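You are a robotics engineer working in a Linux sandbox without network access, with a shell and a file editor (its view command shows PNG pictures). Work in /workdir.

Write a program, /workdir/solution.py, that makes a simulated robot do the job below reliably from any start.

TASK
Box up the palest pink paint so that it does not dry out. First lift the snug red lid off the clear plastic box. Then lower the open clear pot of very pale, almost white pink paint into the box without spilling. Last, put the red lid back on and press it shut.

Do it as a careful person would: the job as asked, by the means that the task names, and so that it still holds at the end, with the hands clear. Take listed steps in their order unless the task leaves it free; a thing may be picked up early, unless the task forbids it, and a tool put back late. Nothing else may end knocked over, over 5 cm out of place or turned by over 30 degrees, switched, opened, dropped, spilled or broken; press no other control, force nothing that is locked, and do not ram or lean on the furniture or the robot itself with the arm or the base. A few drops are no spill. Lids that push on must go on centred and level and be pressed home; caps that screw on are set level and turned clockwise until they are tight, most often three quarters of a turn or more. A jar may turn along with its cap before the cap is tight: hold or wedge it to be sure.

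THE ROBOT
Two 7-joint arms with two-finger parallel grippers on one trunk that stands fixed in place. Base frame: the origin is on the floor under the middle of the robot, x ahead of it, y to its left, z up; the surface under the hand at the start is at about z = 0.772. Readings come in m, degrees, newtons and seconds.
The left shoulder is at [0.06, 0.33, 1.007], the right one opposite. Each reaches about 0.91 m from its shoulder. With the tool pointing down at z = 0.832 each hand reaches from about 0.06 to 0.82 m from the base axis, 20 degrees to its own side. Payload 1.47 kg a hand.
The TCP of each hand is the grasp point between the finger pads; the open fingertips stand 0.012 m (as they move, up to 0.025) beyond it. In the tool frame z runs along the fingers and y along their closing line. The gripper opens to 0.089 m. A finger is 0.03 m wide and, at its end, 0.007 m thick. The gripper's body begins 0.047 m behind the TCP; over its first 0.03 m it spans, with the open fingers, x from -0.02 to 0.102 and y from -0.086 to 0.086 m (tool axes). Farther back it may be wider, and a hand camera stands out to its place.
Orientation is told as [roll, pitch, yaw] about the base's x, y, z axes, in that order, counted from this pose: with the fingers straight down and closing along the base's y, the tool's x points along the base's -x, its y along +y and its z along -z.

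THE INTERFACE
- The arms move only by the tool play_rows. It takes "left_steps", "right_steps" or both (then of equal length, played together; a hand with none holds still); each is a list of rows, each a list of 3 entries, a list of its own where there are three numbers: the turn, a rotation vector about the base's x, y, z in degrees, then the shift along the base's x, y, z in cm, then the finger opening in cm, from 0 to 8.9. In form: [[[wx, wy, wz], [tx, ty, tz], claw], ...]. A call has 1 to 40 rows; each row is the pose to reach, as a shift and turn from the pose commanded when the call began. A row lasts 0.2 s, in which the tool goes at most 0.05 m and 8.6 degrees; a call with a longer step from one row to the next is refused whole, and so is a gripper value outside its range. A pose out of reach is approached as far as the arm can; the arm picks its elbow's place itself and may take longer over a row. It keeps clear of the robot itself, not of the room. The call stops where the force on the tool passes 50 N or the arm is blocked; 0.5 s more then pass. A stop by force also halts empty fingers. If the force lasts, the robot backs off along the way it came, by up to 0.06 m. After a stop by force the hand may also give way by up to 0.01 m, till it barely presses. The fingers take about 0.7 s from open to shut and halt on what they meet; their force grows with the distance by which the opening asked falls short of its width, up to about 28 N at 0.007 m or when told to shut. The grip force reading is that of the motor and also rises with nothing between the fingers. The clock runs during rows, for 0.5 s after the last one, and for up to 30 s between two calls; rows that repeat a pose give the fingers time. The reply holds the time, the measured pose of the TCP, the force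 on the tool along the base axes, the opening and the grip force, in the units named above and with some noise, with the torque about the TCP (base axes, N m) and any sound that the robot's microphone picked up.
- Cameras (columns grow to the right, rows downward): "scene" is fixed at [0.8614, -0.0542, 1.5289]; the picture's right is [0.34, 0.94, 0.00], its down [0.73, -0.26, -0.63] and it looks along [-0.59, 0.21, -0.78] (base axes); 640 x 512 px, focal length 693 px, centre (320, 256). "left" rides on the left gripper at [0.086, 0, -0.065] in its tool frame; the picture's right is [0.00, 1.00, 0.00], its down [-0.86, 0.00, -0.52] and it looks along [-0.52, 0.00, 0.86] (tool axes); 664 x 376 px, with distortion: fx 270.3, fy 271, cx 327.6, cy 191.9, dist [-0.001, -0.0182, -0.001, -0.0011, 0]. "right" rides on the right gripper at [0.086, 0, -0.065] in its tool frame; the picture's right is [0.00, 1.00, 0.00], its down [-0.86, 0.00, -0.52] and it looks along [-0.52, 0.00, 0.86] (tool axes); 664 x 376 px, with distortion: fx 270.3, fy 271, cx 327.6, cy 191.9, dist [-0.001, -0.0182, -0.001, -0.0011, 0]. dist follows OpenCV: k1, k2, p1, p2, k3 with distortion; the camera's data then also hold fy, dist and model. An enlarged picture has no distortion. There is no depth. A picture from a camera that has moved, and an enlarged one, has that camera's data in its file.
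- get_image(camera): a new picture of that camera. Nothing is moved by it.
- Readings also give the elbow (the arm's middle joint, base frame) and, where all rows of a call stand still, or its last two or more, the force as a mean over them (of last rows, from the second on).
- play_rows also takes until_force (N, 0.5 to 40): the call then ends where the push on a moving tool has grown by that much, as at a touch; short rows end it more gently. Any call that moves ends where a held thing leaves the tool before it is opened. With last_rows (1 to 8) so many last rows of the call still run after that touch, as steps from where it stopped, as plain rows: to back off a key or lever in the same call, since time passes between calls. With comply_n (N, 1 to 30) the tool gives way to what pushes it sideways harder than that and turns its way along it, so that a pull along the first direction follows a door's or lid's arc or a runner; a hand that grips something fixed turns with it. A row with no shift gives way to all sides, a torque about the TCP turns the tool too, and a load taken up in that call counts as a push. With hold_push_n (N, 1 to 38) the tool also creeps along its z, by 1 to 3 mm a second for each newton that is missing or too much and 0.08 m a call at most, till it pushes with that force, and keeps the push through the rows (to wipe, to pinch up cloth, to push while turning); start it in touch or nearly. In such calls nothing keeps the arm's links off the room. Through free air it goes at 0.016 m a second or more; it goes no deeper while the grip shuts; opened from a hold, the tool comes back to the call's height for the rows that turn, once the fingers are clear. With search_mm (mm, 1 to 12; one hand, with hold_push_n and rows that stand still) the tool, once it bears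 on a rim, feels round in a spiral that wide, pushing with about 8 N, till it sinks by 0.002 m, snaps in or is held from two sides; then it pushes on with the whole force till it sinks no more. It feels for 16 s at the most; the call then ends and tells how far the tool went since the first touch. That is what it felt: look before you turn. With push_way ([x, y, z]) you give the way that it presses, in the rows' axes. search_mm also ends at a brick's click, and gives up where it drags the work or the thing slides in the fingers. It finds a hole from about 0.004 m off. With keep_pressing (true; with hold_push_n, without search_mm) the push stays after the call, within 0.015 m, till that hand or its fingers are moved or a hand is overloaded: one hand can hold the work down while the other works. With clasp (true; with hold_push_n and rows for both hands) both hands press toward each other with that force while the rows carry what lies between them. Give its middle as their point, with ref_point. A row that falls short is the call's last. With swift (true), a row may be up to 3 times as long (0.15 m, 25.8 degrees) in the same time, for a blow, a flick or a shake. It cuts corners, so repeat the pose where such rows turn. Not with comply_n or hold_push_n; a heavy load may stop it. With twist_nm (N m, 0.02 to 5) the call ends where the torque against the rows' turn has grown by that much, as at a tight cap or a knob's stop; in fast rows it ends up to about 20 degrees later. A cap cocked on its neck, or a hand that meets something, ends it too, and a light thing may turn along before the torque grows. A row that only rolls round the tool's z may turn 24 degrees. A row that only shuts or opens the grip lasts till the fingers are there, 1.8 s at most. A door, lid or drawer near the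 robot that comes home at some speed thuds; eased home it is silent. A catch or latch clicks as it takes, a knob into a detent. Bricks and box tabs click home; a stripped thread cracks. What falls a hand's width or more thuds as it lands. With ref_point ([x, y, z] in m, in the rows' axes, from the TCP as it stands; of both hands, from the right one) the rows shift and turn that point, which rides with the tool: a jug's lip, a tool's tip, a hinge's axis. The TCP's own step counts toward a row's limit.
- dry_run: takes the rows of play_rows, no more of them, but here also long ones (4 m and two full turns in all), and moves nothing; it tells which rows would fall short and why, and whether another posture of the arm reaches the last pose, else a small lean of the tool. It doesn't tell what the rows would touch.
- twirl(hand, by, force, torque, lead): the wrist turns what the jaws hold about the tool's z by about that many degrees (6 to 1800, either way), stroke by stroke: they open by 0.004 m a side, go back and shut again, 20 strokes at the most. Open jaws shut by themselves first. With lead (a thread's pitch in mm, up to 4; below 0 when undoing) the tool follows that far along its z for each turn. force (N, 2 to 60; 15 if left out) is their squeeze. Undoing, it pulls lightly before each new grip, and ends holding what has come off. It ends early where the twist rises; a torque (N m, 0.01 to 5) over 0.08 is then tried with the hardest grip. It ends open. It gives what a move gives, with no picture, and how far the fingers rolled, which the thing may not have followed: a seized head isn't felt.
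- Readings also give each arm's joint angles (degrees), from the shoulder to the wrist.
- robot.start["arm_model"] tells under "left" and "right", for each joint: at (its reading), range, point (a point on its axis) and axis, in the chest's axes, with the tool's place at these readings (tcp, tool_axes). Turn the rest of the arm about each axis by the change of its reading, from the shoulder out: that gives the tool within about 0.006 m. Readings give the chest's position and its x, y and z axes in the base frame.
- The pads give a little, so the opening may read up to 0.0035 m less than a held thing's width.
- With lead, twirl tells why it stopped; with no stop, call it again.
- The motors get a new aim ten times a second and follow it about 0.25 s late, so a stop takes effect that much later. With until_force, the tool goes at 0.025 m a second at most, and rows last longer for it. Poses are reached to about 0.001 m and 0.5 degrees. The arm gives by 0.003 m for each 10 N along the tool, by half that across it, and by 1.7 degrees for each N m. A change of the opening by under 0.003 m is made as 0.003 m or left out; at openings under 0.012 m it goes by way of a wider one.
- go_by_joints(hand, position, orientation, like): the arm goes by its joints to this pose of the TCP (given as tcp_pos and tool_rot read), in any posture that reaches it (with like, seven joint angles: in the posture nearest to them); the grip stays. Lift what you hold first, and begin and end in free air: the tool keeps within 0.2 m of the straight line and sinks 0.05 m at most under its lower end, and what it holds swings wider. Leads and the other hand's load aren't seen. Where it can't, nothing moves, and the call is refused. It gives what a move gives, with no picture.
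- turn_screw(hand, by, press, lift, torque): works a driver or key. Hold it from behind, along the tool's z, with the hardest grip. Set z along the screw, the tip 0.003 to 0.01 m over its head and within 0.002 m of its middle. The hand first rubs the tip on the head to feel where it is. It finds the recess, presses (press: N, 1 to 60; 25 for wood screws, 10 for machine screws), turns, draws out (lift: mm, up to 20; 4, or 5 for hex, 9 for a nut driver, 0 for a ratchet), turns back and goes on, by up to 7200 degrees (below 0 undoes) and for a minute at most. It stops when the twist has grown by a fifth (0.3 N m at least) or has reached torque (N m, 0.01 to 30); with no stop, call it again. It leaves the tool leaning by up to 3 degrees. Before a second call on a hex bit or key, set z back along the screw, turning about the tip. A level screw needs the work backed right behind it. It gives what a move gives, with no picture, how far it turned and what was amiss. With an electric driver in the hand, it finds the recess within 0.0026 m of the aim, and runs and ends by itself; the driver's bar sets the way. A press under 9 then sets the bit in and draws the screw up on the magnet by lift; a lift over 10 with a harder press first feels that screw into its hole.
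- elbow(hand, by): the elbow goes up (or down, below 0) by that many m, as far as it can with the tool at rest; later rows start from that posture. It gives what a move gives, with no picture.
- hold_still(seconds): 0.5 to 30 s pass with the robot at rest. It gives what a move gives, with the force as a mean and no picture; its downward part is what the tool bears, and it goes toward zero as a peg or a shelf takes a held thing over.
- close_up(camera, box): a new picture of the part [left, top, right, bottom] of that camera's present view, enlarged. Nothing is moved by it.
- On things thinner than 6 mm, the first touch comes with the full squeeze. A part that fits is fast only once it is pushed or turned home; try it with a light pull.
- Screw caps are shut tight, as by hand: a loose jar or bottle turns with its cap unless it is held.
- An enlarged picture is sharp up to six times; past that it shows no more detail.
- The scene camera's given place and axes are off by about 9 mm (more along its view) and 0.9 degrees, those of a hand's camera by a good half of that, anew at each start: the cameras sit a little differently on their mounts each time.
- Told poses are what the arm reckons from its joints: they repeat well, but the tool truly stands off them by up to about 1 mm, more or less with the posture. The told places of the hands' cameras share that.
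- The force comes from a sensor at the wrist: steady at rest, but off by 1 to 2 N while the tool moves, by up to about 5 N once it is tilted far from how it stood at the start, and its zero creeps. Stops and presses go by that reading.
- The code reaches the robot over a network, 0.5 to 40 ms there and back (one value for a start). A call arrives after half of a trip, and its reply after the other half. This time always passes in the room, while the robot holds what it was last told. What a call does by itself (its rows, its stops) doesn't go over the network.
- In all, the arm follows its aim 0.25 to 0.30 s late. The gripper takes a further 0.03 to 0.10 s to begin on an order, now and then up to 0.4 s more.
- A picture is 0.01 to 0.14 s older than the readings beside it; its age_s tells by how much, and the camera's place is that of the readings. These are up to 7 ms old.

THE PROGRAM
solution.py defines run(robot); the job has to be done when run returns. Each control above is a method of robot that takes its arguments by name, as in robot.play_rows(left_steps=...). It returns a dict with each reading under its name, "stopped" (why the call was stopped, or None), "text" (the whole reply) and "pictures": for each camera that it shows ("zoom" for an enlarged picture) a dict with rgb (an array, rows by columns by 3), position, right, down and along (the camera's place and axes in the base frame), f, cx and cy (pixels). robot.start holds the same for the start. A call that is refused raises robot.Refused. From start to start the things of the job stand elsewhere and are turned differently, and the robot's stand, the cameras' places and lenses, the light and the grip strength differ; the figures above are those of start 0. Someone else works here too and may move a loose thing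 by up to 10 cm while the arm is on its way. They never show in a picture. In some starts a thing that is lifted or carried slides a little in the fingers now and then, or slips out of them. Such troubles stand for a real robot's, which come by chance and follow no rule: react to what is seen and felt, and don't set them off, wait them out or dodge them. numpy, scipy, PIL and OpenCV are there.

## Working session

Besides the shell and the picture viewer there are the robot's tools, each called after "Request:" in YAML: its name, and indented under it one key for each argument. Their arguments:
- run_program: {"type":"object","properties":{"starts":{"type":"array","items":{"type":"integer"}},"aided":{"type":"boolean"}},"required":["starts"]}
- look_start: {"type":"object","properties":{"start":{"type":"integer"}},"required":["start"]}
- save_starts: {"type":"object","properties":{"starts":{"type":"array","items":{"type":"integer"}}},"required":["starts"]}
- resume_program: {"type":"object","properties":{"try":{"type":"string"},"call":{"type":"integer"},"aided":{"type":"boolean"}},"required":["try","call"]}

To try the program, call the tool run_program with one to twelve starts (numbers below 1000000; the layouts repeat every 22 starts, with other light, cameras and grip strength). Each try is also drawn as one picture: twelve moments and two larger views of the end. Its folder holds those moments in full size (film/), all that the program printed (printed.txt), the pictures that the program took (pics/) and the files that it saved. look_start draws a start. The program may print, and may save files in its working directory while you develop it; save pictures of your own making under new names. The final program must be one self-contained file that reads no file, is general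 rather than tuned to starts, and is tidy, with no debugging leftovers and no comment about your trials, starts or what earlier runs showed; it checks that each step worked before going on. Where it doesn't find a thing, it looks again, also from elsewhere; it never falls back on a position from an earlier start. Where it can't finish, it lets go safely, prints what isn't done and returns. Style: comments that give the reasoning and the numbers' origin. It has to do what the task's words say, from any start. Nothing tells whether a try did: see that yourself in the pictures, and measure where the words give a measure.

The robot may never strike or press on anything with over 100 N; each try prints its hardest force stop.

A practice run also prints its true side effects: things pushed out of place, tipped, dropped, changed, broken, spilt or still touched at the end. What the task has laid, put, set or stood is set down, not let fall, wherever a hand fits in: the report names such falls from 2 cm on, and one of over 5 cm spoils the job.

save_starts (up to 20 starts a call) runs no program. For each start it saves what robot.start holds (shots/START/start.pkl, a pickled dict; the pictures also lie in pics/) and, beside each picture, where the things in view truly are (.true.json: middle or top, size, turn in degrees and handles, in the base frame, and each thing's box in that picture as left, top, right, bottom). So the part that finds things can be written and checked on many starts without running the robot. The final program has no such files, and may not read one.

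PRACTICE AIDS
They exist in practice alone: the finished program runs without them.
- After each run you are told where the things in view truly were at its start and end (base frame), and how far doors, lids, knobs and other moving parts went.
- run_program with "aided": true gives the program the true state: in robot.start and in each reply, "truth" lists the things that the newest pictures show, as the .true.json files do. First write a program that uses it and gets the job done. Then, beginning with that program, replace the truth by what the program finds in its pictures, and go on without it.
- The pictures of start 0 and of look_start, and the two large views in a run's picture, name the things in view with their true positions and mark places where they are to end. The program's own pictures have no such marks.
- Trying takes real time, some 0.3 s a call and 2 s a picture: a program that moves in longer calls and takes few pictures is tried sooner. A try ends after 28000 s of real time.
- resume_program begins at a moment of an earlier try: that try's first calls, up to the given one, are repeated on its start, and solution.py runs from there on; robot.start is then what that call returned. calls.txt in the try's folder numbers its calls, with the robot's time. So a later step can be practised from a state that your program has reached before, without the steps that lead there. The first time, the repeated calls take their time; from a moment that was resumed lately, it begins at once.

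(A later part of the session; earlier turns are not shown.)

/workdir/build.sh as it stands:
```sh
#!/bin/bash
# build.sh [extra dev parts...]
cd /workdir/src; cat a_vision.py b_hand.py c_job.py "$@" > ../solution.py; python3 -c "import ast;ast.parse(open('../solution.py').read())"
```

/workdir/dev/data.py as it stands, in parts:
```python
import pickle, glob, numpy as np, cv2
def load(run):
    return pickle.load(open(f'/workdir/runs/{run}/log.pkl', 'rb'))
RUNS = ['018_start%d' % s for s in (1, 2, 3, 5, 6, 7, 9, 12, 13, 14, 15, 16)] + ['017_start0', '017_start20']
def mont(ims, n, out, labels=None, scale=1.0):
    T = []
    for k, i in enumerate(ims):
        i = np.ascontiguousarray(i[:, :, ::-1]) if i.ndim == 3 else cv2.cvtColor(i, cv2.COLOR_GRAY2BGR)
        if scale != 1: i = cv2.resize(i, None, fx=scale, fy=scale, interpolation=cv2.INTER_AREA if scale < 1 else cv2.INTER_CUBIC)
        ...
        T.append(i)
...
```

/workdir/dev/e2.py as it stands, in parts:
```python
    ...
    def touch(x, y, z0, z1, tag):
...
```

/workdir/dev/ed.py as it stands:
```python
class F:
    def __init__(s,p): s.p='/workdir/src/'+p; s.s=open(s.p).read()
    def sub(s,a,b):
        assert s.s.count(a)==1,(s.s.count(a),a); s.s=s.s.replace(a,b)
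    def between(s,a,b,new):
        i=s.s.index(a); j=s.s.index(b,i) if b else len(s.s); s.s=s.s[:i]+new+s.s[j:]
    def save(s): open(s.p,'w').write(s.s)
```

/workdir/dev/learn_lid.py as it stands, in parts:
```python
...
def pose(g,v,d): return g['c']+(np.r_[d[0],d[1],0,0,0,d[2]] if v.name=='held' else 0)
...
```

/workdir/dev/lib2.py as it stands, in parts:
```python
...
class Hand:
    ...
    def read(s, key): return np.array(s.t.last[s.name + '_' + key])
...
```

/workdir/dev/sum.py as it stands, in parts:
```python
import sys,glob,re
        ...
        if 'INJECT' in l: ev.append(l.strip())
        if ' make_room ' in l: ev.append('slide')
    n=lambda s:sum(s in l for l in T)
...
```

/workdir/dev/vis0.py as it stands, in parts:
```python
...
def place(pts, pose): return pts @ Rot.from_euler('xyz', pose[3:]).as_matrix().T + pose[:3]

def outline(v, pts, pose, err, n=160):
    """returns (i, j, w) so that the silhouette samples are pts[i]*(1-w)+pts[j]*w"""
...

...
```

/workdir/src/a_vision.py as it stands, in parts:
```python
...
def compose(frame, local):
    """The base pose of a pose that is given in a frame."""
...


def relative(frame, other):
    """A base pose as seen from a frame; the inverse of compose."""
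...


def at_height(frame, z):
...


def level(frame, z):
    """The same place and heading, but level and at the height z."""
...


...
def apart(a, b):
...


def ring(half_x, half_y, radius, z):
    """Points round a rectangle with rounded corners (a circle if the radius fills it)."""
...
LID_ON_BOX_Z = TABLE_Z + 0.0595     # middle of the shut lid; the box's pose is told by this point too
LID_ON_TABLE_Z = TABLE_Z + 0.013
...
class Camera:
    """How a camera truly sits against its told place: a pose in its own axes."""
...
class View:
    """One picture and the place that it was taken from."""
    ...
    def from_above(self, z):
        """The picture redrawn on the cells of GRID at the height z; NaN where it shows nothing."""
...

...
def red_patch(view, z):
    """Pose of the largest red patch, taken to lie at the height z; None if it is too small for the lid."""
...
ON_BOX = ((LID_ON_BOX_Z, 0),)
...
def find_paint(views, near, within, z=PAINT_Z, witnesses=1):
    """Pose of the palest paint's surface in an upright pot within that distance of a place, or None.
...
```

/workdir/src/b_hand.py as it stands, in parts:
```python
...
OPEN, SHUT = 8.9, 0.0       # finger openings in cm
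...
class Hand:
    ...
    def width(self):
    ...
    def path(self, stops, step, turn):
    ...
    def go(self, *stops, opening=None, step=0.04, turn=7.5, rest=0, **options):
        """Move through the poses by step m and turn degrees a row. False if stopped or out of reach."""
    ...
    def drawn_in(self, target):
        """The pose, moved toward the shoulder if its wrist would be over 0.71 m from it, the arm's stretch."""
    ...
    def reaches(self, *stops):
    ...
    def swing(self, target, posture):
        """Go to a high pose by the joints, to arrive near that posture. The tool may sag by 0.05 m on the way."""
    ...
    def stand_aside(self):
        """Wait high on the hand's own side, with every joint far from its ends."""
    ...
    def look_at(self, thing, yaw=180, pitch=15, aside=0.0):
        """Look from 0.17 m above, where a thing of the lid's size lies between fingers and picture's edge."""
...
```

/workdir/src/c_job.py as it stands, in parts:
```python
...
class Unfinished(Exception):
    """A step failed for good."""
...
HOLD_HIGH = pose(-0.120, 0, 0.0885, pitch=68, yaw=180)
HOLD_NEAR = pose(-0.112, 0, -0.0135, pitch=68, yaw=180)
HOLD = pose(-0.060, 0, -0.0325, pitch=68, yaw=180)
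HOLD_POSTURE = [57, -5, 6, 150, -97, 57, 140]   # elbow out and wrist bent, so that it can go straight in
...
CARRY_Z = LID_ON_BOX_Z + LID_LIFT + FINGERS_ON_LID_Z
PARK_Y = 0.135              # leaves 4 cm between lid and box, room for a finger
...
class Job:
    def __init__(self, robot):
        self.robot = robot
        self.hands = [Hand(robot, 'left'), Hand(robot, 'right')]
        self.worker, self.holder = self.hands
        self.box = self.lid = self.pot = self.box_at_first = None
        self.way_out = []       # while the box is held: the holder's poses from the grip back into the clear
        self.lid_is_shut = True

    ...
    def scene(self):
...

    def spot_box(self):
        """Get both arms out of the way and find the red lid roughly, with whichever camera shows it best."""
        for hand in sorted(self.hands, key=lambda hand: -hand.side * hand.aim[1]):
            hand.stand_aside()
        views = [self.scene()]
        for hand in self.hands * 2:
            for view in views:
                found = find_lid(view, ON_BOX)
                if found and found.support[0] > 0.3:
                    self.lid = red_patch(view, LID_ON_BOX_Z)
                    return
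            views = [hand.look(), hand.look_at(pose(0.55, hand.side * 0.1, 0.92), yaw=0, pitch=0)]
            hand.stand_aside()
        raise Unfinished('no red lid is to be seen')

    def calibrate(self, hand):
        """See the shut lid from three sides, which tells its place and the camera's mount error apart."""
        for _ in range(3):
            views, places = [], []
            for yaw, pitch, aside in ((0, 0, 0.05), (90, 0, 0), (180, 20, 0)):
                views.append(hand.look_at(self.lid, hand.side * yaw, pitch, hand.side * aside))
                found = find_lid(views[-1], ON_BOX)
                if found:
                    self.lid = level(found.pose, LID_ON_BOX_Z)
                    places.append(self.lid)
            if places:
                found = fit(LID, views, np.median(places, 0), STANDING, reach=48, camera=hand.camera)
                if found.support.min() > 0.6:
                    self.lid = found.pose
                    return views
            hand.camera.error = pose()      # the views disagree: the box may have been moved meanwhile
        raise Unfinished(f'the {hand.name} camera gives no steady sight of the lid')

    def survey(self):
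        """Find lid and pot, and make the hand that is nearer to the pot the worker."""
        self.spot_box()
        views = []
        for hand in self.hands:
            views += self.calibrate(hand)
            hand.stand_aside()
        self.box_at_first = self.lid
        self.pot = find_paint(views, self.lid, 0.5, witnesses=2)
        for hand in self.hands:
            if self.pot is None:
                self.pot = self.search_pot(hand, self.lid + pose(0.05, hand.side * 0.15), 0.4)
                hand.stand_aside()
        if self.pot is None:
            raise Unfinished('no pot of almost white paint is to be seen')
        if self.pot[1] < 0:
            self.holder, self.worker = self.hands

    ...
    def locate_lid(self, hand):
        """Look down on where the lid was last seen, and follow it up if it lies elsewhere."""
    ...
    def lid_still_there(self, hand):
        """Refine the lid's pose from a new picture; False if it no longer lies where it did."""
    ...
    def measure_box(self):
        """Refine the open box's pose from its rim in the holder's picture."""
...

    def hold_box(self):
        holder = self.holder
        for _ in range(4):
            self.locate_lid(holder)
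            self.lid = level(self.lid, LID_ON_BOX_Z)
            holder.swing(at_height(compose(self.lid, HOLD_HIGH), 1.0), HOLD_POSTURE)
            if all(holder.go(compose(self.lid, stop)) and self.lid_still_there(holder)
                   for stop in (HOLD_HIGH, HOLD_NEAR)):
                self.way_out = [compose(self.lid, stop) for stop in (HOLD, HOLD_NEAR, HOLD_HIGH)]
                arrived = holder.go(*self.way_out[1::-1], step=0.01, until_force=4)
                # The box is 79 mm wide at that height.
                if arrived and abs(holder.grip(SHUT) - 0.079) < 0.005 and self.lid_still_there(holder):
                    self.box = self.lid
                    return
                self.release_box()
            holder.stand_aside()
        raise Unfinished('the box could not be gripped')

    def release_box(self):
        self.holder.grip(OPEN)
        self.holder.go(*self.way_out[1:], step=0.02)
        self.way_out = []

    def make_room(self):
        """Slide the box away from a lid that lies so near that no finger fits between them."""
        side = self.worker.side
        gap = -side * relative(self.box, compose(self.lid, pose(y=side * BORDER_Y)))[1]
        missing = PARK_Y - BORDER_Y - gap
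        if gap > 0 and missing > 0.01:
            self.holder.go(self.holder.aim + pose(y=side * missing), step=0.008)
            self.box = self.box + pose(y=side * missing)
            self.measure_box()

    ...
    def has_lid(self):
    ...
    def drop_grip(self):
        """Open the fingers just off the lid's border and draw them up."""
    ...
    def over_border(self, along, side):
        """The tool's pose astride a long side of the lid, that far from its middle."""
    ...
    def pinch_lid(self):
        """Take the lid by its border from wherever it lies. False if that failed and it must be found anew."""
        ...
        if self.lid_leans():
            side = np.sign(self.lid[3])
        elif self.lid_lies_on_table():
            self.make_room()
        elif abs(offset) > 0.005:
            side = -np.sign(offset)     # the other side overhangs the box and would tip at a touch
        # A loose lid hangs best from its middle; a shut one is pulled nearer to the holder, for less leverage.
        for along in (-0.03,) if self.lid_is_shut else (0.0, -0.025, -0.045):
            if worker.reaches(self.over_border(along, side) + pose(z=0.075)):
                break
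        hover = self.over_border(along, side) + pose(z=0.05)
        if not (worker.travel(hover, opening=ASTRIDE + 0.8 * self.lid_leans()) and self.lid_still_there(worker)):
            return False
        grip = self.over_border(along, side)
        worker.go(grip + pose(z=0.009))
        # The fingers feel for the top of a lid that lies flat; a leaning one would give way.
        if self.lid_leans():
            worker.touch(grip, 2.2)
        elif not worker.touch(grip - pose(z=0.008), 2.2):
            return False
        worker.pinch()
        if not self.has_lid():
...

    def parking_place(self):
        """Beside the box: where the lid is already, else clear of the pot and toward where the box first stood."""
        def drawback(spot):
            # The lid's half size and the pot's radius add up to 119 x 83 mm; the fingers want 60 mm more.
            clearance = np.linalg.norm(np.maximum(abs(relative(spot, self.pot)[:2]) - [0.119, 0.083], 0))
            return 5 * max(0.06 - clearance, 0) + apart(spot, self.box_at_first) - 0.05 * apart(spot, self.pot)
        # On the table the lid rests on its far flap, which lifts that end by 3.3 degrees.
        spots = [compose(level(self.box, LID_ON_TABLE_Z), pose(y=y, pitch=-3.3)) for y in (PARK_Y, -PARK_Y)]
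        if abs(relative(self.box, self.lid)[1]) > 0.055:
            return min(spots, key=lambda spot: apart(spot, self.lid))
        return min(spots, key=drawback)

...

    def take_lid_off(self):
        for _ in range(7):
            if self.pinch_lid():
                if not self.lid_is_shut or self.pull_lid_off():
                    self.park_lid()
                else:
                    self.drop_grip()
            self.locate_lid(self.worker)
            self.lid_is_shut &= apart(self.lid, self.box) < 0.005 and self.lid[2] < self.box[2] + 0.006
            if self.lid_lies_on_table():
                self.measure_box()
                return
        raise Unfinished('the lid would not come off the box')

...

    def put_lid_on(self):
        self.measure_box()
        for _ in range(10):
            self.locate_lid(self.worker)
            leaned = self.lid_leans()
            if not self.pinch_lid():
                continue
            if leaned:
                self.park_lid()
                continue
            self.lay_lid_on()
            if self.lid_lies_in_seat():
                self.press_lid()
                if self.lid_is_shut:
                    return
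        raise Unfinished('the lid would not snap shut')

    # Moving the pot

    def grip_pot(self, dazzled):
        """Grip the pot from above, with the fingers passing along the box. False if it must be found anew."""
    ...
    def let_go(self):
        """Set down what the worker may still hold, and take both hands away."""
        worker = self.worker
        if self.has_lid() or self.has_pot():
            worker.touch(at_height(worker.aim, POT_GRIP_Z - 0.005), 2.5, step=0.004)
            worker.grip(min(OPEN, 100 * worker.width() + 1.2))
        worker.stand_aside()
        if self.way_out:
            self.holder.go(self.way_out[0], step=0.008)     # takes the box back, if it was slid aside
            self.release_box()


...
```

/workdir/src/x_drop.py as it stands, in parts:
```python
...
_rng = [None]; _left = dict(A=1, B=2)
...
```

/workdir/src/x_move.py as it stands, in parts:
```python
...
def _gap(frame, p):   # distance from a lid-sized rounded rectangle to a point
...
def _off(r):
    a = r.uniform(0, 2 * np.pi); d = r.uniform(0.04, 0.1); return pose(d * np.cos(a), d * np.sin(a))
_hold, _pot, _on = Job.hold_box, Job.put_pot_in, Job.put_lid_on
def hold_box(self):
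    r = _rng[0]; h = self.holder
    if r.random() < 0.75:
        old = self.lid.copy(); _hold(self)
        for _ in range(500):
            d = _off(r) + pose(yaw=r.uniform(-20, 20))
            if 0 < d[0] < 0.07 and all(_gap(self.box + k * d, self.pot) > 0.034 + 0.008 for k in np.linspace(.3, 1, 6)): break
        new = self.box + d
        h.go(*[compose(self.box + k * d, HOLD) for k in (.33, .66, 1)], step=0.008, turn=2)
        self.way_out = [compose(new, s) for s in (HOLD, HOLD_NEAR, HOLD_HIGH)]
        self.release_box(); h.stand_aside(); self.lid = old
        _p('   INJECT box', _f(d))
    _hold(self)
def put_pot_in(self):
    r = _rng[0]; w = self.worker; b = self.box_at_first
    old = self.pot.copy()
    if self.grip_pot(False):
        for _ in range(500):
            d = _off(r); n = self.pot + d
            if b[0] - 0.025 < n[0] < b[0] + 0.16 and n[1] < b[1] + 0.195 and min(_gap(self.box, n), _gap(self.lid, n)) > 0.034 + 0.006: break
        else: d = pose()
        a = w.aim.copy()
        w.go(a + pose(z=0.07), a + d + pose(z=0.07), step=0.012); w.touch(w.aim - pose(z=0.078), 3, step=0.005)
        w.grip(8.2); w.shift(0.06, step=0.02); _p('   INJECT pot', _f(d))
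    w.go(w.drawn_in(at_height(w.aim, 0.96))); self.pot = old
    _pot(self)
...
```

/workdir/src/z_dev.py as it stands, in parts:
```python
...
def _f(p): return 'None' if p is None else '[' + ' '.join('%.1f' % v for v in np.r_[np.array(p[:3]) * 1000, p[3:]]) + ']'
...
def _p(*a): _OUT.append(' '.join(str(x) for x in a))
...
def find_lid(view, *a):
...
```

```bash
cd /workdir && grep -n -B3 -A8 "park_lid.*SHORT" runs/035_start87/trace.txt | cut -c1-170; python3 - <<'EOF'
# did anything move on its own in earlier natural runs? look for TRUE lines of pot/box before the first contact
import glob,re
n=0
for r in sorted(glob.glob('/workdir/runs/02[0-6]_start*')+glob.glob('/workdir/runs/034_*')):
    try: T=open(r+'/trace.txt').read().split('\n')
    except Exception: continue
    n+=1; first={}
    for l in T:
        if ' pull_lid_off ' in l: first['stop_lid']=1
        if ' lower_pot_in ' in l: break
        m=re.search(r'TRUE (\w+) \[(.*?)\]',l)
        if m:
            k=m.group(1); p=[float(x) for x in m.group(2).split(',')]
            if k in first and k in('pot','odd') and max(abs(a-b) for a,b in zip(p,first[k]))>0.012: print(r,l)
            first.setdefault(k,p)
print(n,'runs scanned')
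EOF
```

```text
70- 62  92.4 pull_lid_off l [566.8 -81.4 885.7 0.1 -0.1 172.6] F [-0.2, -0.5, -0.3] w 0.012   HEARD pop 
71-        TRUE lid [0.59, -0.128, 0.856] yaw -7.0 tilt 1
72- 63  93.3 pull_lid_off r [530.1 -118.1 798.7 0.3 68.2 173.6] F [-1.6, 2.0, -3.3] w 0.0785    
73: 64  95.5 park_lid l [550.0 -202.3 884.8 0.0 3.2 172.8] F [-0.3, 0.1, 0.2] w 0.012  SHORT [45.9, 68.6, 10.1, 24.1, -11.5, 85.3, 43.0]  
74-        TRUE lid [0.575, -0.249, 0.857] yaw -7.0 tilt 4
75- 65  96.7 drop_grip l [550.1 -202.3 885.0 0.0 3.2 172.8] F [-0.2, -0.2, 0.3] w 0.0224    
76-        TRUE lid [0.592, -0.221, 0.785] yaw -2.0 tilt 3
77- 66  97.7 drop_grip l [549.2 -201.5 896.4 0.2 3.4 172.8] F [-0.1, -0.3, 0.3] w 0.0224  SHORT [46.8, 67.6, 5.7, 23.9, -7.4, 86.0, 42.1]  
78- 67  99.4 locate_lid l [567.1 -127.4 1023.8 0.1 14.7 -179.9] F [-0.3, -0.3, 0.1] w 0.0224    
79-      find_lid locate_lid 20 ('[595.4 -229.3 783.7 17.6 5.8 -6.9]', 0.68, '[0.6 0.4 1.0 0.7 1.1 0.6]')
80- 69 100.8 locate_lid l [546.2 -197.8 978.6 0.0 14.7 -180.0] F [-0.2, -0.5, 0.1] w 0.0224    
81-      find_lid locate_lid 21 ('[592.7 -221.1 784.9 -0.7 -2.4 -2.4]', 1.0, '[0.3 0.1 0.5 1.3 0.8 0.2]')
/workdir/runs/025_start38         TRUE pot [0.999, 0.106, 0.799] yaw -137.0 tilt 0
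/workdir/runs/025_start38         TRUE pot [0.999, 0.106, 0.799] yaw -137.0 tilt 0
57 runs scanned
```

```bash
cd /workdir && python3 - <<'EOF'
import sys; sys.path.insert(0,'dev')
from ed import F
f=F('c_job.py')
f.sub("        self.way_out = []       # while the box is held: the holder's poses from the grip back into the clear\n",
      "        self.held_at = None     # while the box is held: the pose in which the holder gripped it\n")
f.sub("self.lid = red_patch(view, LID_ON_BOX_Z)\n","self.lid = self.box_at_first = red_patch(view, LID_ON_BOX_Z)\n")
f.sub("        self.box_at_first = self.lid\n","")
f.between('    def hold_box(self):','    def make_room','''    def hold_box(self):
        holder = self.holder
        for _ in range(4):
            self.locate_lid(holder)
            self.lid = level(self.lid, LID_ON_BOX_Z)
            holder.swing(at_height(compose(self.lid, HOLD_HIGH), 1.0), HOLD_POSTURE)
            if all(holder.go(compose(self.lid, stop)) and self.lid_still_there(holder)
                   for stop in (HOLD_HIGH, HOLD_NEAR)):
                if self.grip_box(self.lid) and self.lid_still_there(holder):
                    self.box = self.lid
                    return
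                self.release_box()
            holder.stand_aside()
        raise Unfinished('the box could not be gripped')

    def grip_box(self, box):
        """Go in from close by and shut the fingers. True if they have the box, which is 79 mm wide there."""
        holder = self.holder
        arrived = holder.go(compose(box, HOLD_NEAR), compose(box, HOLD), step=0.01, until_force=4)
        self.held_at = holder.aim
        return arrived and abs(holder.grip(SHUT) - 0.079) < 0.005

    def release_box(self):
        holder = self.holder
        holder.grip(OPEN)
        holder.go(*[compose(holder.aim, relative(HOLD, stop)) for stop in (HOLD_NEAR, HOLD_HIGH)], step=0.02)
        self.held_at = None

''')
f.sub("        if gap > 0 and missing > 0.01:","        if self.held_at is not None and gap > 0 and missing > 0.01:")
f.sub('''            if worker.reaches(self.over_border(along, side) + pose(z=0.075)):
                break
        hover''','''            if worker.reaches(self.over_border(along, side) + pose(z=0.075)):
                break
        else:
            self.fetch_lid()
            return False
        hover''')
f.between('    def parking_place(self):','    def take_lid_off','''    def parking_place(self, grip):
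        """Beside the box: on the lid's side if it is off already, else in reach, clear of the pot and off the edge."""
        def drawback(spot):
            # The lid's half size and the pot's radius add up to 119 x 83 mm; the fingers want 60 mm more.
            clearance = np.linalg.norm(np.maximum(abs(relative(spot, self.pot)[:2]) - [0.119, 0.083], -0.05))
            tool = at_height(compose(spot, grip), CARRY_Z)
            return (5 * max(0.06 - clearance, 0) + 10 * apart(tool, self.worker.drawn_in(tool))
                    + apart(spot, self.box_at_first) - 0.05 * apart(spot, self.pot))
        spots = [compose(level(self.box, LID_ON_TABLE_Z), pose(y=y)) for y in (PARK_Y, -PARK_Y)]
        # The table is sure to be as near as the box first stood. The lid's far flap lifts that end by 3.3 degrees.
        spots = [compose(spot, pose(self.box_at_first[0] - spot[0], pitch=-3.3)) for spot in spots]
        if abs(relative(self.box, self.lid)[1]) > 0.055:
            return min(spots, key=lambda spot: apart(spot, self.lid))
        return min(spots, key=drawback)

    def park_lid(self):
        """Lay the pinched lid beside the box; a push of 5 N lays a slightly drooping one flat."""
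        worker = self.worker
        grip = relative(self.lid, worker.aim)
        spot = self.parking_place(grip)
        down = compose(spot, grip)
        if worker.width() > 0.018:
            # Held across the diagonal, it lands on its low edge and lies down 3 cm toward the fingers.
            down[1] -= 0.03 * np.sign(grip[1])
        if self.has_lid():
            worker.go(at_height(worker.aim, CARRY_Z), at_height(down, CARRY_Z), step=0.025)
        if self.has_lid():
            self.lid = spot
            worker.touch(at_height(worker.aim, down[2] - 0.006), 5, step=0.004)
        self.drop_grip()

    def fetch_lid(self):
        """Have the holder leave the box for a moment and bring back a lid that is beyond the worker's reach."""
        worker, holder = self.worker, self.holder
        if self.lid_is_shut or self.held_at is None:
            raise Unfinished('the lid lies out of reach')
        worker.stand_aside()
        self.release_box()
        holder.stand_aside()
        self.worker, self.holder = holder, worker
        self.locate_lid(holder)
        if self.pinch_lid():
            self.park_lid()
        holder.stand_aside()
        self.worker, self.holder = worker, holder
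        holder.swing(at_height(compose(self.box, HOLD_HIGH), 1.0), HOLD_POSTURE)
        holder.go(compose(self.box, HOLD_HIGH), compose(self.box, HOLD_NEAR), opening=OPEN)
        if not self.grip_box(self.box):
            self.release_box()
            raise Unfinished('the open box could not be gripped again')
        self.measure_box()

''')
f.sub('''        if self.way_out:
            self.holder.go(self.way_out[0], step=0.008)     # takes''','''        if self.held_at is not None:
            self.holder.go(self.held_at, step=0.008)    # takes''')
f.save()
EOF
grep -n "way_out\|parking_place" src/*.py | cut -c1-150
```

```text
src/c_job.py:270:    def parking_place(self, grip):
src/c_job.py:289:        spot = self.parking_place(grip)
src/x_drop.py:16:    if _left['A'] and self.has_lid(): _drop(self, np.sign(relative(self.box, self.parking_place())[1]), 'A')
src/x_move.py:21:        self.way_out = [compose(new, s) for s in (HOLD, HOLD_NEAR, HOLD_HIGH)]
```

```bash
cd /workdir && cat > dev/q5.py <<'EOF'
import sys,glob,pickle,re,numpy as np
np.set_printoptions(suppress=True,precision=0,linewidth=200)
E=[]
for r in sorted(glob.glob('/workdir/runs/02[4-6]_start*')+glob.glob('/workdir/runs/03[45]_*')):
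    S=pickle.load(open(r+'/states.pkl','rb'))
    first=next(S[k]['lid'] for k in sorted(S) if S[k]['lid'] is not None)
    b=next(S[k]['box_at_first'] for k in sorted(S) if S[k]['box_at_first'] is not None)
    E.append((first-b)[:2]*1000)
E=np.array(E); print(len(E)); print(E[:,0]); print(E[:,1])
EOF
python3 dev/q5.py
```

```text
54
[ 13.   1.   9. -11.  -3.   3.  16.  32.  -8.  17.  14.  -1.  16.   6.  17.  18.  16.  10.   1.   6.  10.  11.  -5.  -2.  13.   8.  33.   4.  14.  -7.  35.  32.   8.   1.  15.  14.   3. -67. -10.
   2.  19.  10.  18.  14.  46. 397. -20.  15.  10.  13. -10. -14.  10.  35.]
[  -8.    7.   15.    7.  -15.   -7.    8.   -2.   -3.   -5.    0.   -4.   -5.    5.  -10.    5.   -3.   12.    3.    1.  -15.  -11.   22.  -12.   -7.  -30.    5.    4.    4.    6.   -5.    4.    1.
    8.    6.    5.   -1.    9.    8.    2.  -12.    3.   -2.   -2.    2. -384.    1.   10.  -11.   -7.   -7.   -3.   14.    0.]
```

```bash
cd /workdir && python3 - <<'EOF'
import sys; sys.path.insert(0,'dev')
from ed import F
f=F('c_job.py')
f.sub("self.lid = self.box_at_first = red_patch(view, LID_ON_BOX_Z)\n","self.lid = red_patch(view, LID_ON_BOX_Z)\n")
f.sub("        self.pot = find_paint(views, self.lid, 0.5, witnesses=2)\n","        self.box_at_first = self.lid\n        self.pot = find_paint(views, self.lid, 0.5, witnesses=2)\n")
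f.sub("- [0.119, 0.083], -0.05))","- [0.119, 0.083], 0))")
f.sub("""            return (5 * max(0.06 - clearance, 0) + 10 * apart(tool, self.worker.drawn_in(tool))
                    + apart(spot, self.box_at_first) - 0.05 * apart(spot, self.pot))""",
"""            beyond_reach = apart(tool, self.worker.drawn_in(tool))
            return clearance < 0.005, max(0.06 - clearance, 0) + beyond_reach + 0.2 * apart(spot, self.box_at_first)""")
f.save()
EOF
ls -d runs/03[45]_* | sed -n 12p; head -30 runs/035_start83/trace.txt | cut -c1-170
```

```text
runs/035_start83
        TRUE odd [0.53, -0.05, 0.802] yaw 0.0 tilt 0
        TRUE pot [0.651, 0.071, 0.799] yaw -121.0 tilt 0
        TRUE lid [0.53, -0.05, 0.831] yaw 0.0 tilt 0
  1   1.9 spot_box r [499.9 -360.4 1050.4 0.1 0.2 -90.2] F [0.1, 0.2, -0.3] w 0.0888    [2.5, -7.6, -6.1, 111.5, -0.6, 76.0, -93.2]
  2   4.0 spot_box l [499.9 360.4 1050.3 0.0 0.1 90.3] F [0.1, 0.1, 0.2] w 0.0888    [2.3, -7.5, -5.9, 111.4, -0.7, 76.1, -93.1]
      find_lid spot_box 0 ('[934.0 -477.5 822.5 -62.7 18.0 -66.4]', 0.4, '[4.6 13.8 7.1 1.1 1.0 0.7]')
  4   8.1 calibrate l [566.7 -97.6 1002.2 0.1 -0.1 -0.1] F [0.0, 0.1, 0.2] w 0.0888    
      find_lid calibrate 1 ('[534.8 -48.1 823.2 0.3 1.0 0.2]', 1.0, '[0.7 0.1 0.6 0.8 0.7 0.2]')
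  6  12.0 calibrate l [535.0 -68.6 1001.2 0.0 -0.2 89.8] F [0.2, -0.1, 0.4] w 0.0888    
      find_lid calibrate 2 ('[526.8 -45.4 823.2 -1.1 -0.2 0.3]', 1.0, '[0.3 0.1 0.4 0.5 0.5 0.3]')
  8  15.3 calibrate l [487.6 -46.1 998.6 0.0 20.1 179.8] F [1.5, -0.4, -0.3] w 0.0888    
      find_lid calibrate 3 ('[527.0 -53.3 821.9 0.6 -0.1 0.2]', 1.0, '[0.3 0.1 0.3 1.3 0.8 0.2]')
      fit calibrate 3 LID [529.2 -50.7 830.7 -0.0 0.0 0.2] vs guess [2.2 -2.6 -0.8 -0.0 0.0 -0.1] [1. 1. 1.] cam [-4.2 -3.0 -9.4 -0.5 0.3 0.2]
 10  19.2 survey l [500.1 360.0 1049.7 0.3 0.0 89.9] F [-0.1, -0.1, 0.1] w 0.0888    [11.4, -7.5, -14.3, 111.2, -1.9, 76.4, -92.4]
 11  22.5 calibrate r [509.7 -100.0 999.9 -0.3 -0.4 0.3] F [0.0, 0.3, 0.0] w 0.0888    
      find_lid calibrate 4 ('[533.6 -53.1 819.0 -0.2 0.1 -0.5]', 1.0, '[0.3 0.1 0.5 0.7 0.5 0.2]')
 13  25.6 calibrate r [534.6 -33.2 1001.2 -0.2 -0.2 -90.0] F [0.3, 0.2, -0.1] w 0.0888    
      find_lid calibrate 5 ('[525.2 -53.2 818.9 -0.0 0.5 -0.5]', 1.0, '[0.3 0.1 0.4 0.6 0.6 0.3]')
 15  28.9 calibrate r [486.5 -52.5 997.6 -0.3 19.9 180.0] F [0.4, 0.4, -0.2] w 0.0888    
      find_lid calibrate 6 ('[530.3 -45.4 819.0 1.3 0.7 -0.2]', 1.0, '[0.4 0.2 0.3 1.3 0.8 0.2]')
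      fit calibrate 6 LID [529.2 -49.2 832.2 0.0 0.0 0.0] vs guess [-1.2 3.9 0.7 0.0 0.0 0.5] [1. 1. 1.] cam [1.7 2.8 -13.1 -0.1 0.5 -0.2]
 17  32.6 survey r [499.6 -360.2 1049.7 0.3 0.1 -90.1] F [0.1, 0.0, -0.3] w 0.0888    [2.9, -7.8, -6.4, 111.9, -0.7, 75.6, -93.2]
      paint survey 6 [651.0 70.0 818.0 0.0 0.0 0.0]
 18  36.6 locate_lid r [505.0 -48.2 1001.9 -0.4 15.1 -179.8] F [0.4, 0.1, 0.0] w 0.0888    
      find_lid locate_lid 7 ('[529.0 -49.4 832.3 1.0 0.3 0.1]', 1.0, '[0.3 0.2 0.4 1.3 0.7 0.2]')
 20  39.3 hold_box r [408.9 -49.3 1000.3 -0.4 68.2 179.9] F [-0.2, 0.3, -0.3] w 0.0888    [58.0, -20.2, -0.1, 151.3, -93.5, 51.8, 126.1]
 21  40.6 hold_box r [409.4 -50.0 919.1 0.2 67.9 -179.8] F [-0.1, 0.7, -0.3] w 0.0888    
      fit lid_still_there 8 LID [529.3 -48.7 831.8 0.0 0.0 0.1] vs guess [0.3 0.6 0.3 0.0 0.0 -0.0] [0.99] 
 23  41.9 hold_box r [417.2 -48.4 817.9 0.2 67.9 -179.9] F [-0.1, 0.1, -0.3] w 0.0888    
      fit lid_still_there 9 LID [529.3 -49.2 832.0 0.0 0.1 0.1] vs guess [-0.0 -0.4 0.5 0.0 0.1 0.0] [1.] 
```

```bash
cd /workdir && cat > dev/q6.py <<'EOF'
import sys,glob,pickle; sys.path.insert(0,'/workdir/dev')
from data import *
exec(open('/workdir/src/a_vision.py').read())
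ims=[]
for r in ('035_start83','034_start75'):
    e=load(r)[0]; v=View(e['pic'],Camera()); fl=np.nan_to_num(v.from_above(LID_ON_BOX_Z))
    red,green,blue=np.moveaxis(fl,-1,0); excess=red-(green+blue)/2
    mask=(excess > np.where(red > 250, 0.2, 0.33) * red) & (excess > 30) & (abs(green - blue) < 0.35 * excess)
    im=fl.astype(np.uint8); im[mask]=(0,255,0); ims+=[e['pic']['rgb'],im[::-1,::-1]]
mont(ims,2,'/tmp/m.png')
EOF
python3 dev/q6.py
```

```text
(no output)
```

View /tmp/m.png

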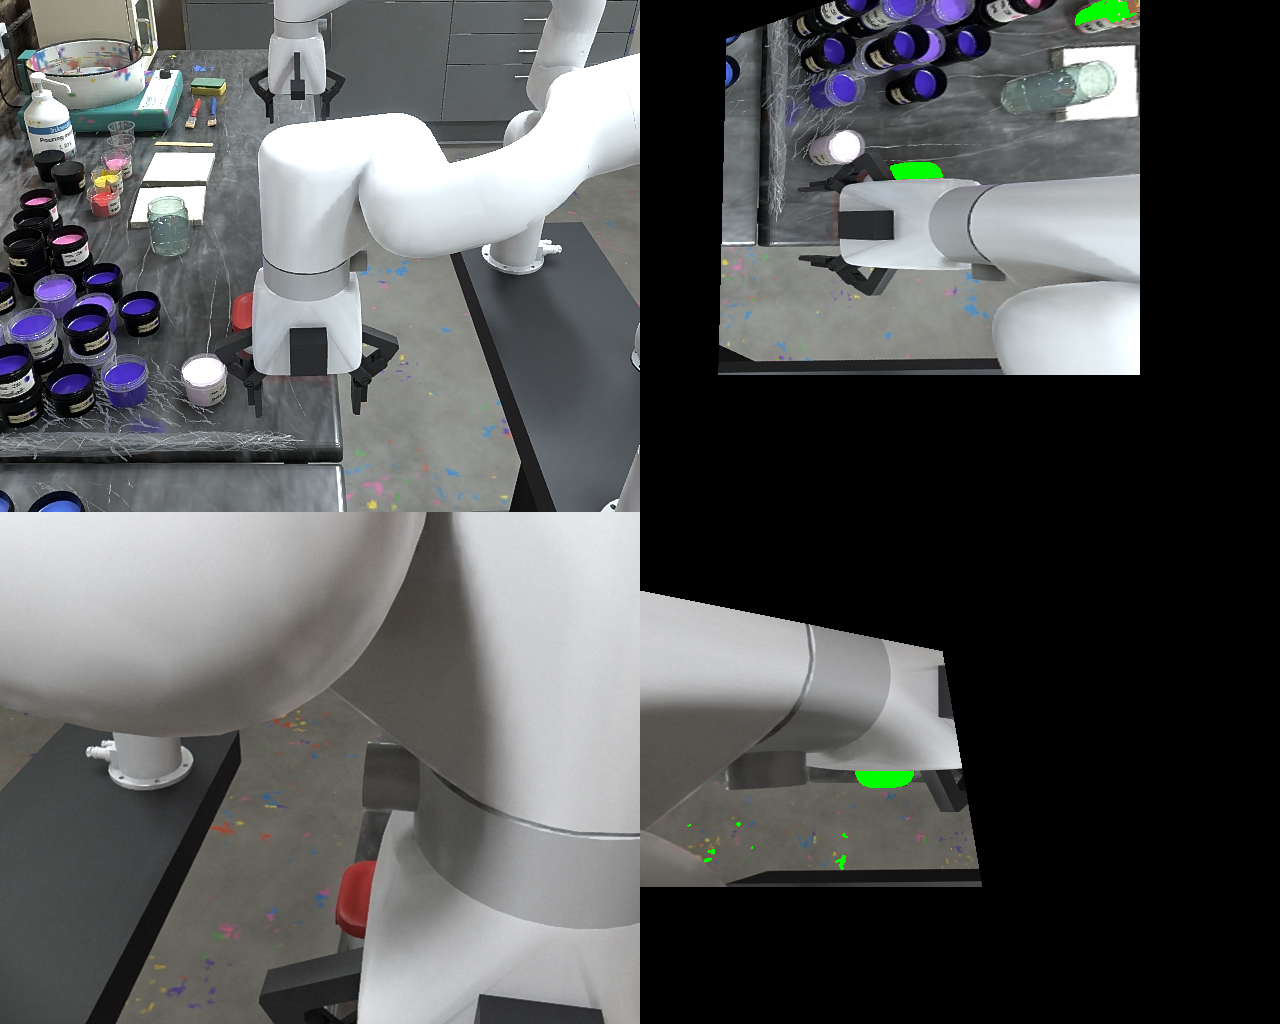

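```bash
cd /workdir && grep -h "find_lid spot_box" runs/02[4-6]_*/trace.txt runs/03[45]_*/trace.txt | sed "s/.*spot_box //; s/, '\[[^]]*\]')$//" | sort -t, -k2 -n | head -24
```

```text
0 None
0 None
2 None
2 None
0 ('[934.0 -477.5 822.5 -62.7 18.0 -66.4]', 0.4
0 ('[409.5 -21.2 786.6 73.1 40.1 -93.1]', 0.46
0 ('[616.8 84.8 807.7 0.2 -27.1 -95.2]', 0.53
0 ('[480.6 -7.3 833.0 -0.0 0.2 -0.4]', 0.89
0 ('[536.5 -45.0 824.0 -0.9 0.6 -0.7]', 0.92
0 ('[526.4 -49.2 850.1 0.2 -0.0 -0.2]', 0.96
0 ('[540.3 -58.2 831.7 0.4 -1.1 -0.6]', 0.96
0 ('[521.8 -59.7 829.1 0.4 -0.6 0.2]', 0.97
0 ('[527.8 -38.3 814.6 1.1 -1.7 0.9]', 0.98
0 ('[538.3 45.6 818.3 -0.4 -2.1 -0.0]', 0.98
0 ('[570.2 -5.9 827.5 -0.1 -0.3 0.5]', 0.98
0 ('[599.5 -1.0 825.9 -0.2 -2.0 -0.2]', 0.98
0 ('[470.7 8.3 837.2 0.6 -2.9 -0.8]', 0.99
0 ('[474.9 57.4 830.2 0.4 -0.3 -0.2]', 0.99
0 ('[475.9 4.9 820.6 -0.7 -0.4 -0.6]', 0.99
0 ('[482.9 -2.4 838.4 -0.6 -0.2 -0.4]', 0.99
0 ('[495.4 5.7 825.9 0.3 -0.8 0.6]', 0.99
0 ('[523.1 -54.4 834.1 -0.1 0.1 -0.9]', 0.99
0 ('[527.2 -41.7 838.4 1.5 -0.2 0.7]', 0.99
0 ('[539.7 54.6 826.5 0.7 -0.8 -0.4]', 0.99
```

```bash
cd /workdir && python3 - <<'EOF'
import sys; sys.path.insert(0,'dev')
from ed import F
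f=F('c_job.py')
f.between('    def spot_box(self):','    def calibrate','''    def overviews(self):
        """Ever more pictures of the table; the waiting arms may hide it from the scene camera."""
        yield self.scene()
        for y in (0.1, 0.25):
            for hand in self.hands:
                view = hand.look_at(pose(0.55, hand.side * y, 0.92), yaw=0, pitch=0)
                hand.stand_aside()
                yield view

    def spot_box(self):
        """Get both arms out of the way and find the lid roughly. Other red things don't fit its outline."""
        for hand in sorted(self.hands, key=lambda hand: -hand.side * hand.aim[1]):
            hand.stand_aside()
        for view in self.overviews():
            found = find_lid(view, ON_BOX)
            if found and found.support[0] > 0.7:
                self.lid = level(found.pose, LID_ON_BOX_Z)
                return
        raise Unfinished('no red lid is to be seen')

''')
f.save()
f=F('x_drop.py'); f.sub("self.parking_place())","self.parking_place(relative(self.lid, self.worker.aim)))"); f.save()
f=F('x_move.py')
f.sub("        self.way_out = [compose(new, s) for s in (HOLD, HOLD_NEAR, HOLD_HIGH)]\n","")
# the lid is shoved by the holder, so that it can end beyond the worker's reach
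f.between("def put_lid_on(self):","Job.hold_box,",'''def put_lid_on(self):
    r = _rng[0]; w, h = self.worker, self.holder; b = self.box_at_first
    self.locate_lid(w); old = self.lid.copy()
    w.stand_aside(); self.release_box(); h.stand_aside(); self.worker, self.holder = h, w
    self.locate_lid(h)
    if self.pinch_lid():
        for _ in range(2000):
            d = _off(r) + pose(yaw=r.uniform(-25, 25)); n = self.lid + d
            pts = place(ring(.085, .049, .029, 0), n)
            if b[0] - 0.01 < n[0] < b[0] + 0.11 and n[1] < b[1] + 0.2 and min(_gap(self.box, p) for p in pts) > 0.012 and d[0] + h.side * d[1] > 0.085: break
        else: d = pose(); n = self.lid
        t = compose(n, relative(self.lid, h.aim))
        h.go(at_height(h.aim, CARRY_Z), at_height(t, CARRY_Z), step=0.025); h.touch(t - pose(z=0.006), 5, step=0.004); self.drop_grip()
        _p('   INJECT lid', _f(d))
    h.stand_aside(); self.worker, self.holder = w, h
    h.swing(at_height(compose(self.box, HOLD_HIGH), 1.0), HOLD_POSTURE); h.go(compose(self.box, HOLD_HIGH), compose(self.box, HOLD_NEAR), opening=OPEN)
    self.grip_box(self.box); self.lid = old
    _on(self)
''')
f.sub("    if r.random() < 0.75:","    if r.random() < 0.5:")
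f.sub("    if self.grip_pot(False):","    if r.random() < 0.5 and self.grip_pot(False):")
f.save()
EOF
sed -i "s/if ' make_room ' in l: ev.append('slide')/if ' make_room ' in l: ev.append('slide')\n        if ' fetch_lid ' in l and 'FETCH' not in ev: ev.append('FETCH')/" dev/sum.py
./build.sh z_dev.py x_move.py
```

```text
(no output)
```

Request:
run_program:
  starts: [83,87,92,93,94,97,100,102]
  aided: true

```text
start 83: the program ran to its end; ended at 248 s after 168 calls; force stops 0; side effects: none; picture: runs/036_start83/film.png
truly, at the start (base frame, m): odds box middle [0.53, -0.05, 0.802], turned 0.0 degrees; pot of pale pink paint middle [0.651, 0.071, 0.799], turned -121.0 degrees; lid middle [0.53, -0.05, 0.831], turned 0.0 degrees; finished canvas middle [0.57, 0.38, 0.756], turned -99.0 degrees; pot of violet paint middle [0.771, 0.069, 0.799], turned -139.0 degrees
truly, at the end (base frame, m): odds box middle [0.531, -0.051, 0.802], turned 1.0 degrees; lid middle [0.531, -0.051, 0.831], turned 0.0 degrees; finished canvas middle [0.57, 0.38, 0.756], turned -99.0 degrees; pot of cobalt paint middle [0.731, 0.386, 0.775], turned -131.0 degrees; pot of violet paint middle [0.777, -0.095, 0.799], turned -143.0 degrees; pot of violet paint middle [0.771, 0.069, 0.799], turned -139.0 degrees; sheet of paper middle [0.55, 0.64, 0.748], its own corners [[0.471, 0.741, 0.748], [0.482, 0.531, 0.749], [0.63, 0.539, 0.748], [0.619, 0.749, 0.748]], 100% lying open; pot of cobalt paint middle [0.813, 0.387, 0.775], turned -109.0 degrees; cup of sky blue paint middle [0.799, 0.483, 0.775], turned -126.0 degrees; pot of cobalt paint middle [0.817, 0.301, 0.775], turned -141.0 degrees; pot of violet paint middle [0.831, 0.012, 0.855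], turned -121.0 degrees; pot lid middle [0.831, 0.011, 0.822], turned -125.0 degrees; pot of violet paint middle [0.831, 0.011, 0.799], turned -125.0 degrees
Done: the pot is in the box and the lid is shut.
t 247.7

start 87: the program ran to its end; ended at 302 s after 194 calls; force stops 0; side effects: none; picture: runs/036_start87/film.png
truly, at the start (base frame, m): odds box middle [0.53, -0.05, 0.802], turned 0.0 degrees; pot of pale pink paint middle [0.596, 0.081, 0.799], turned -16.0 degrees; lid middle [0.53, -0.05, 0.831], turned 0.0 degrees
truly, at the end (base frame, m): lid middle [0.592, -0.131, 0.831], turned -4.0 degrees; finished canvas middle [0.57, 0.38, 0.756], turned -99.0 degrees; pot of violet paint middle [0.777, -0.095, 0.799], turned -143.0 degrees; pot of cobalt paint middle [0.731, 0.386, 0.775], turned -131.0 degrees; pot of violet paint middle [0.771, 0.069, 0.799], turned -139.0 degrees; rinse jar middle [0.76, -0.345, 0.822], turned -90.0 degrees; pot of violet paint middle [0.831, 0.012, 0.855], turned -121.0 degrees; pot lid middle [0.831, 0.011, 0.822], turned -125.0 degrees; pot of purple paint middle [0.853, -0.091, 0.799], turned -141.0 degrees; pot of violet paint middle [0.831, 0.011, 0.799], turned -125.0 degrees; pot of violet paint middle [0.858, -0.183, 0.799], turned 28.0 degrees; pot of cobalt paint middle [0.813, 0.387, 0.775], turned -109.0 degrees; cup of sky blue paint middle [0.799, 0.483, 0.775], turned -126.0 degrees; pot of cobalt paint middle [0.817, 0.302, 0.775], turned -141.0 degrees; pot of violet paint middle [0.848, 0.086, 0.799], turned -137.0 degrees
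Done: the pot is in the box and the lid is shut.
t 302.1

start 92: the program ran to its end; ended at 244 s after 172 calls; force stops 0; side effects: none; picture: runs/036_start92/film.png
truly, at the start (base frame, m): odds box middle [0.58, 0.0, 0.802], turned 0.0 degrees; pot of pale pink paint middle [0.67, 0.111, 0.799], turned 0.0 degrees; lid middle [0.58, 0.0, 0.831], turned 0.0 degrees
truly, at the end (base frame, m): odds box middle [0.58, 0.0, 0.802], turned 0.0 degrees; pot of pale pink paint middle [0.593, -0.002, 0.803], turned -90.0 degrees; lid middle [0.58, 0.0, 0.831], turned 0.0 degrees; finished canvas middle [0.62, 0.43, 0.756], turned -99.0 degrees; pot of violet paint middle [0.827, -0.045, 0.799], turned -143.0 degrees; pot of violet paint middle [0.821, 0.119, 0.799], turned -139.0 degrees; pot of cobalt paint middle [0.781, 0.436, 0.775], turned -131.0 degrees; pot of violet paint middle [0.881, 0.062, 0.855], turned -121.0 degrees; pot lid middle [0.881, 0.061, 0.822], turned -125.0 degrees; pot of violet paint middle [0.881, 0.061, 0.799], turned -125.0 degrees
Done: the pot is in the box and the lid is shut.
t 244.2

start 93: the program ran to its end; ended at 267 s after 178 calls; force stops 0; side effects: none; picture: runs/036_start93/film.png
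truly, at the start (base frame, m): odds box middle [0.53, 0.0, 0.802], turned 0.0 degrees; pot of pale pink paint middle [0.67, -0.013, 0.799], turned 1.0 degrees; lid middle [0.53, 0.0, 0.831], turned 0.0 degrees
truly, at the end (base frame, m): odds box middle [0.535, 0.068, 0.802], turned 16.0 degrees; pot of pale pink paint middle [0.546, 0.071, 0.803], turned 91.0 degrees; lid middle [0.535, 0.068, 0.831], turned 16.0 degrees; rinse jar middle [0.76, -0.295, 0.822], turned -90.0 degrees; pot of violet paint middle [0.771, 0.119, 0.799], turned -139.0 degrees; pot of violet paint middle [0.777, -0.045, 0.799], turned -143.0 degrees; canvas middle [0.785, -0.45, 0.78], turned -88.0 degrees; pot of violet paint middle [0.831, 0.062, 0.855], turned -121.0 degrees; pot lid middle [0.831, 0.061, 0.822], turned -125.0 degrees; pot of violet paint middle [0.831, 0.061, 0.799], turned -125.0 degrees
Done: the pot is in the box and the lid is shut.
t 267.4

start 94: the program ran to its end; ended at 266 s after 177 calls; force stops 0; side effects: none; picture: runs/036_start94/film.png
truly, at the start (base frame, m): odds box middle [0.48, -0.05, 0.802], turned 0.0 degrees; pot of pale pink paint middle [0.558, 0.06, 0.799], turned 139.0 degrees; lid middle [0.48, -0.05, 0.831], turned 0.0 degrees; finished canvas middle [0.52, 0.38, 0.756], turned -99.0 degrees; pot of violet paint middle [0.721, 0.069, 0.799], turned -139.0 degrees; rinse jar middle [0.71, -0.345, 0.822], turned -90.0 degrees; pot of violet paint middle [0.727, -0.095, 0.799], turned -143.0 degrees; pot of violet paint middle [0.781, 0.012, 0.855], turned -121.0 degrees; pot of cobalt paint middle [0.681, 0.386, 0.775], turned -131.0 degrees; pot lid middle [0.781, 0.011, 0.822], turned -125.0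 degrees
truly, at the end (base frame, m): lid middle [0.521, -0.071, 0.831], turned -1.0 degrees; finished canvas middle [0.52, 0.38, 0.756], turned -99.0 degrees; pot of cobalt paint middle [0.681, 0.386, 0.775], turned -131.0 degrees; pot of violet paint middle [0.727, -0.095, 0.799], turned -143.0 degrees; pot of violet paint middle [0.721, 0.069, 0.799], turned -139.0 degrees; pot of cobalt paint middle [0.763, 0.387, 0.775], turned -109.0 degrees; pot of cobalt paint middle [0.767, 0.301, 0.775], turned -141.0 degrees; cup of sky blue paint middle [0.749, 0.483, 0.775], turned -126.0 degrees; pot of violet paint middle [0.781, 0.012, 0.855], turned -121.0 degrees; pot lid middle [0.781, 0.011, 0.822], turned -125.0 degrees; pot of violet paint middle [0.781, 0.011, 0.799], turned -125.0 degrees; sheet of paper middle [0.5, 0.64, 0.748], its own corners [[0.421, 0.741, 0.748], [0.432, 0.531, 0.749], [0.58, 0.539, 0.748], [0.569, 0.749, 0.748]], 100% lying open; pot of purple paint middle [0.803, -0.092, 0.799], turned -141.0 degrees; rinse jar middle [0.71, -0.345, 0.822], turned -90.0 degrees; cup of sky blue paint middle [0.808, 0.568, 0.831], turned -121.0 degrees; pot of violet paint middle [0.808, -0.183, 0.799], turned 28.0 degrees
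Done: the pot is in the box and the lid is shut.
t 265.6

start 97: the program ran to its end; ended at 202 s after 140 calls; force stops 0; side effects: none; picture: runs/036_start97/film.png
truly, at the start (base frame, m): odds box middle [0.48, 0.0, 0.802], turned 0.0 degrees; pot of pale pink paint middle [0.521, 0.14, 0.799], turned 106.0 degrees; lid middle [0.48, 0.0, 0.831], turned 0.0 degrees; finished canvas middle [0.52, 0.43, 0.756], turned -99.0 degrees; pot of violet paint middle [0.721, 0.119, 0.799], turned -139.0 degrees; pot of violet paint middle [0.781, 0.062, 0.855], turned -121.0 degrees
truly, at the end (base frame, m): odds box middle [0.48, 0.0, 0.802], turned 0.0 degrees; lid middle [0.48, 0.0, 0.831], turned -1.0 degrees; finished canvas middle [0.52, 0.43, 0.756], turned -99.0 degrees; pot of cobalt paint middle [0.681, 0.436, 0.775], turned -131.0 degrees; pot of cobalt paint middle [0.767, 0.351, 0.775], turned -141.0 degrees; pot of violet paint middle [0.727, -0.045, 0.799], turned -143.0 degrees; pot of cobalt paint middle [0.763, 0.437, 0.775], turned -109.0 degrees; pot of violet paint middle [0.721, 0.119, 0.799], turned -139.0 degrees; cup of sky blue paint middle [0.749, 0.533, 0.775], turned -126.0 degrees; pot of violet paint middle [0.781, 0.062, 0.855], turned -121.0 degrees; pot lid middle [0.781, 0.061, 0.822], turned -125.0 degrees; pot of violet paint middle [0.781, 0.061, 0.799], turned -125.0 degrees; sheet of paper middle [0.5, 0.69, 0.748], its own corners [[0.421, 0.791, 0.748], [0.432, 0.581, 0.749], [0.58, 0.589, 0.748], [0.569, 0.799, 0.748]], 100% lying open
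Done: the pot is in the box and the lid is shut.
t 201.8

start 100: the program ran to its end; ended at 340 s after 216 calls; force stops 0; side effects: none; picture: runs/036_start100/film.png
truly, at the start (base frame, m): odds box middle [0.58, 0.0, 0.802], turned 0.0 degrees; pot of pale pink paint middle [0.713, 0.162, 0.799], turned -23.0 degrees; lid middle [0.58, 0.0, 0.831], turned 0.0 degrees
truly, at the end (base frame, m): lid middle [0.637, -0.065, 0.831], turned -16.0 degrees; finished canvas middle [0.62, 0.43, 0.756], turned -99.0 degrees; pot of violet paint middle [0.827, -0.045, 0.799], turned -143.0 degrees; pot of violet paint middle [0.821, 0.119, 0.799], turned -139.0 degrees; pot of violet paint middle [0.881, 0.062, 0.855], turned -121.0 degrees; pot lid middle [0.881, 0.061, 0.822], turned -125.0 degrees; pot of violet paint middle [0.881, 0.061, 0.799], turned -125.0 degrees; pot of purple paint middle [0.903, -0.042, 0.799], turned -141.0 degrees; pot of cobalt paint middle [0.781, 0.436, 0.775], turned -131.0 degrees; rinse jar middle [0.81, -0.295, 0.822], turned -90.0 degrees; pot of violet paint middle [0.908, -0.133, 0.799], turned 28.0 degrees; pot of violet paint middle [0.898, 0.136, 0.799], turned -137.0 degrees
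Done: the pot is in the box and the lid is shut.
t 340.5

start 102: the program ran to its end; ended at 258 s after 188 calls; force stops 0; side effects: none; picture: runs/036_start102/film.png
truly, at the start (base frame, m): odds box middle [0.53, 0.05, 0.802], turned 0.0 degrees; pot of pale pink paint middle [0.635, -0.057, 0.799], turned 77.0 degrees; lid middle [0.53, 0.05, 0.831], turned 0.0 degrees; pot of violet paint middle [0.771, 0.169, 0.799], turned -139.0 degrees
truly, at the end (base frame, m): odds box middle [0.532, 0.051, 0.802], turned 0.0 degrees; pot of pale pink paint middle [0.543, 0.05, 0.803], turned 76.0 degrees; lid middle [0.532, 0.051, 0.831], turned 0.0 degrees; rinse jar middle [0.76, -0.245, 0.822], turned -90.0 degrees; pot of violet paint middle [0.777, 0.005, 0.799], turned -143.0 degrees; canvas middle [0.785, -0.4, 0.78], turned -88.0 degrees; pot of violet paint middle [0.771, 0.169, 0.799], turned -139.0 degrees; pot of violet paint middle [0.831, 0.112, 0.855], turned -121.0 degrees; pot lid middle [0.831, 0.111, 0.822], turned -125.0 degrees; pot of violet paint middle [0.831, 0.111, 0.799], turned -125.0 degrees; canvas middle [0.785, -0.58, 0.78], turned -93.0 degrees
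Done: the pot is in the box and the lid is shut.
t 258.5
```

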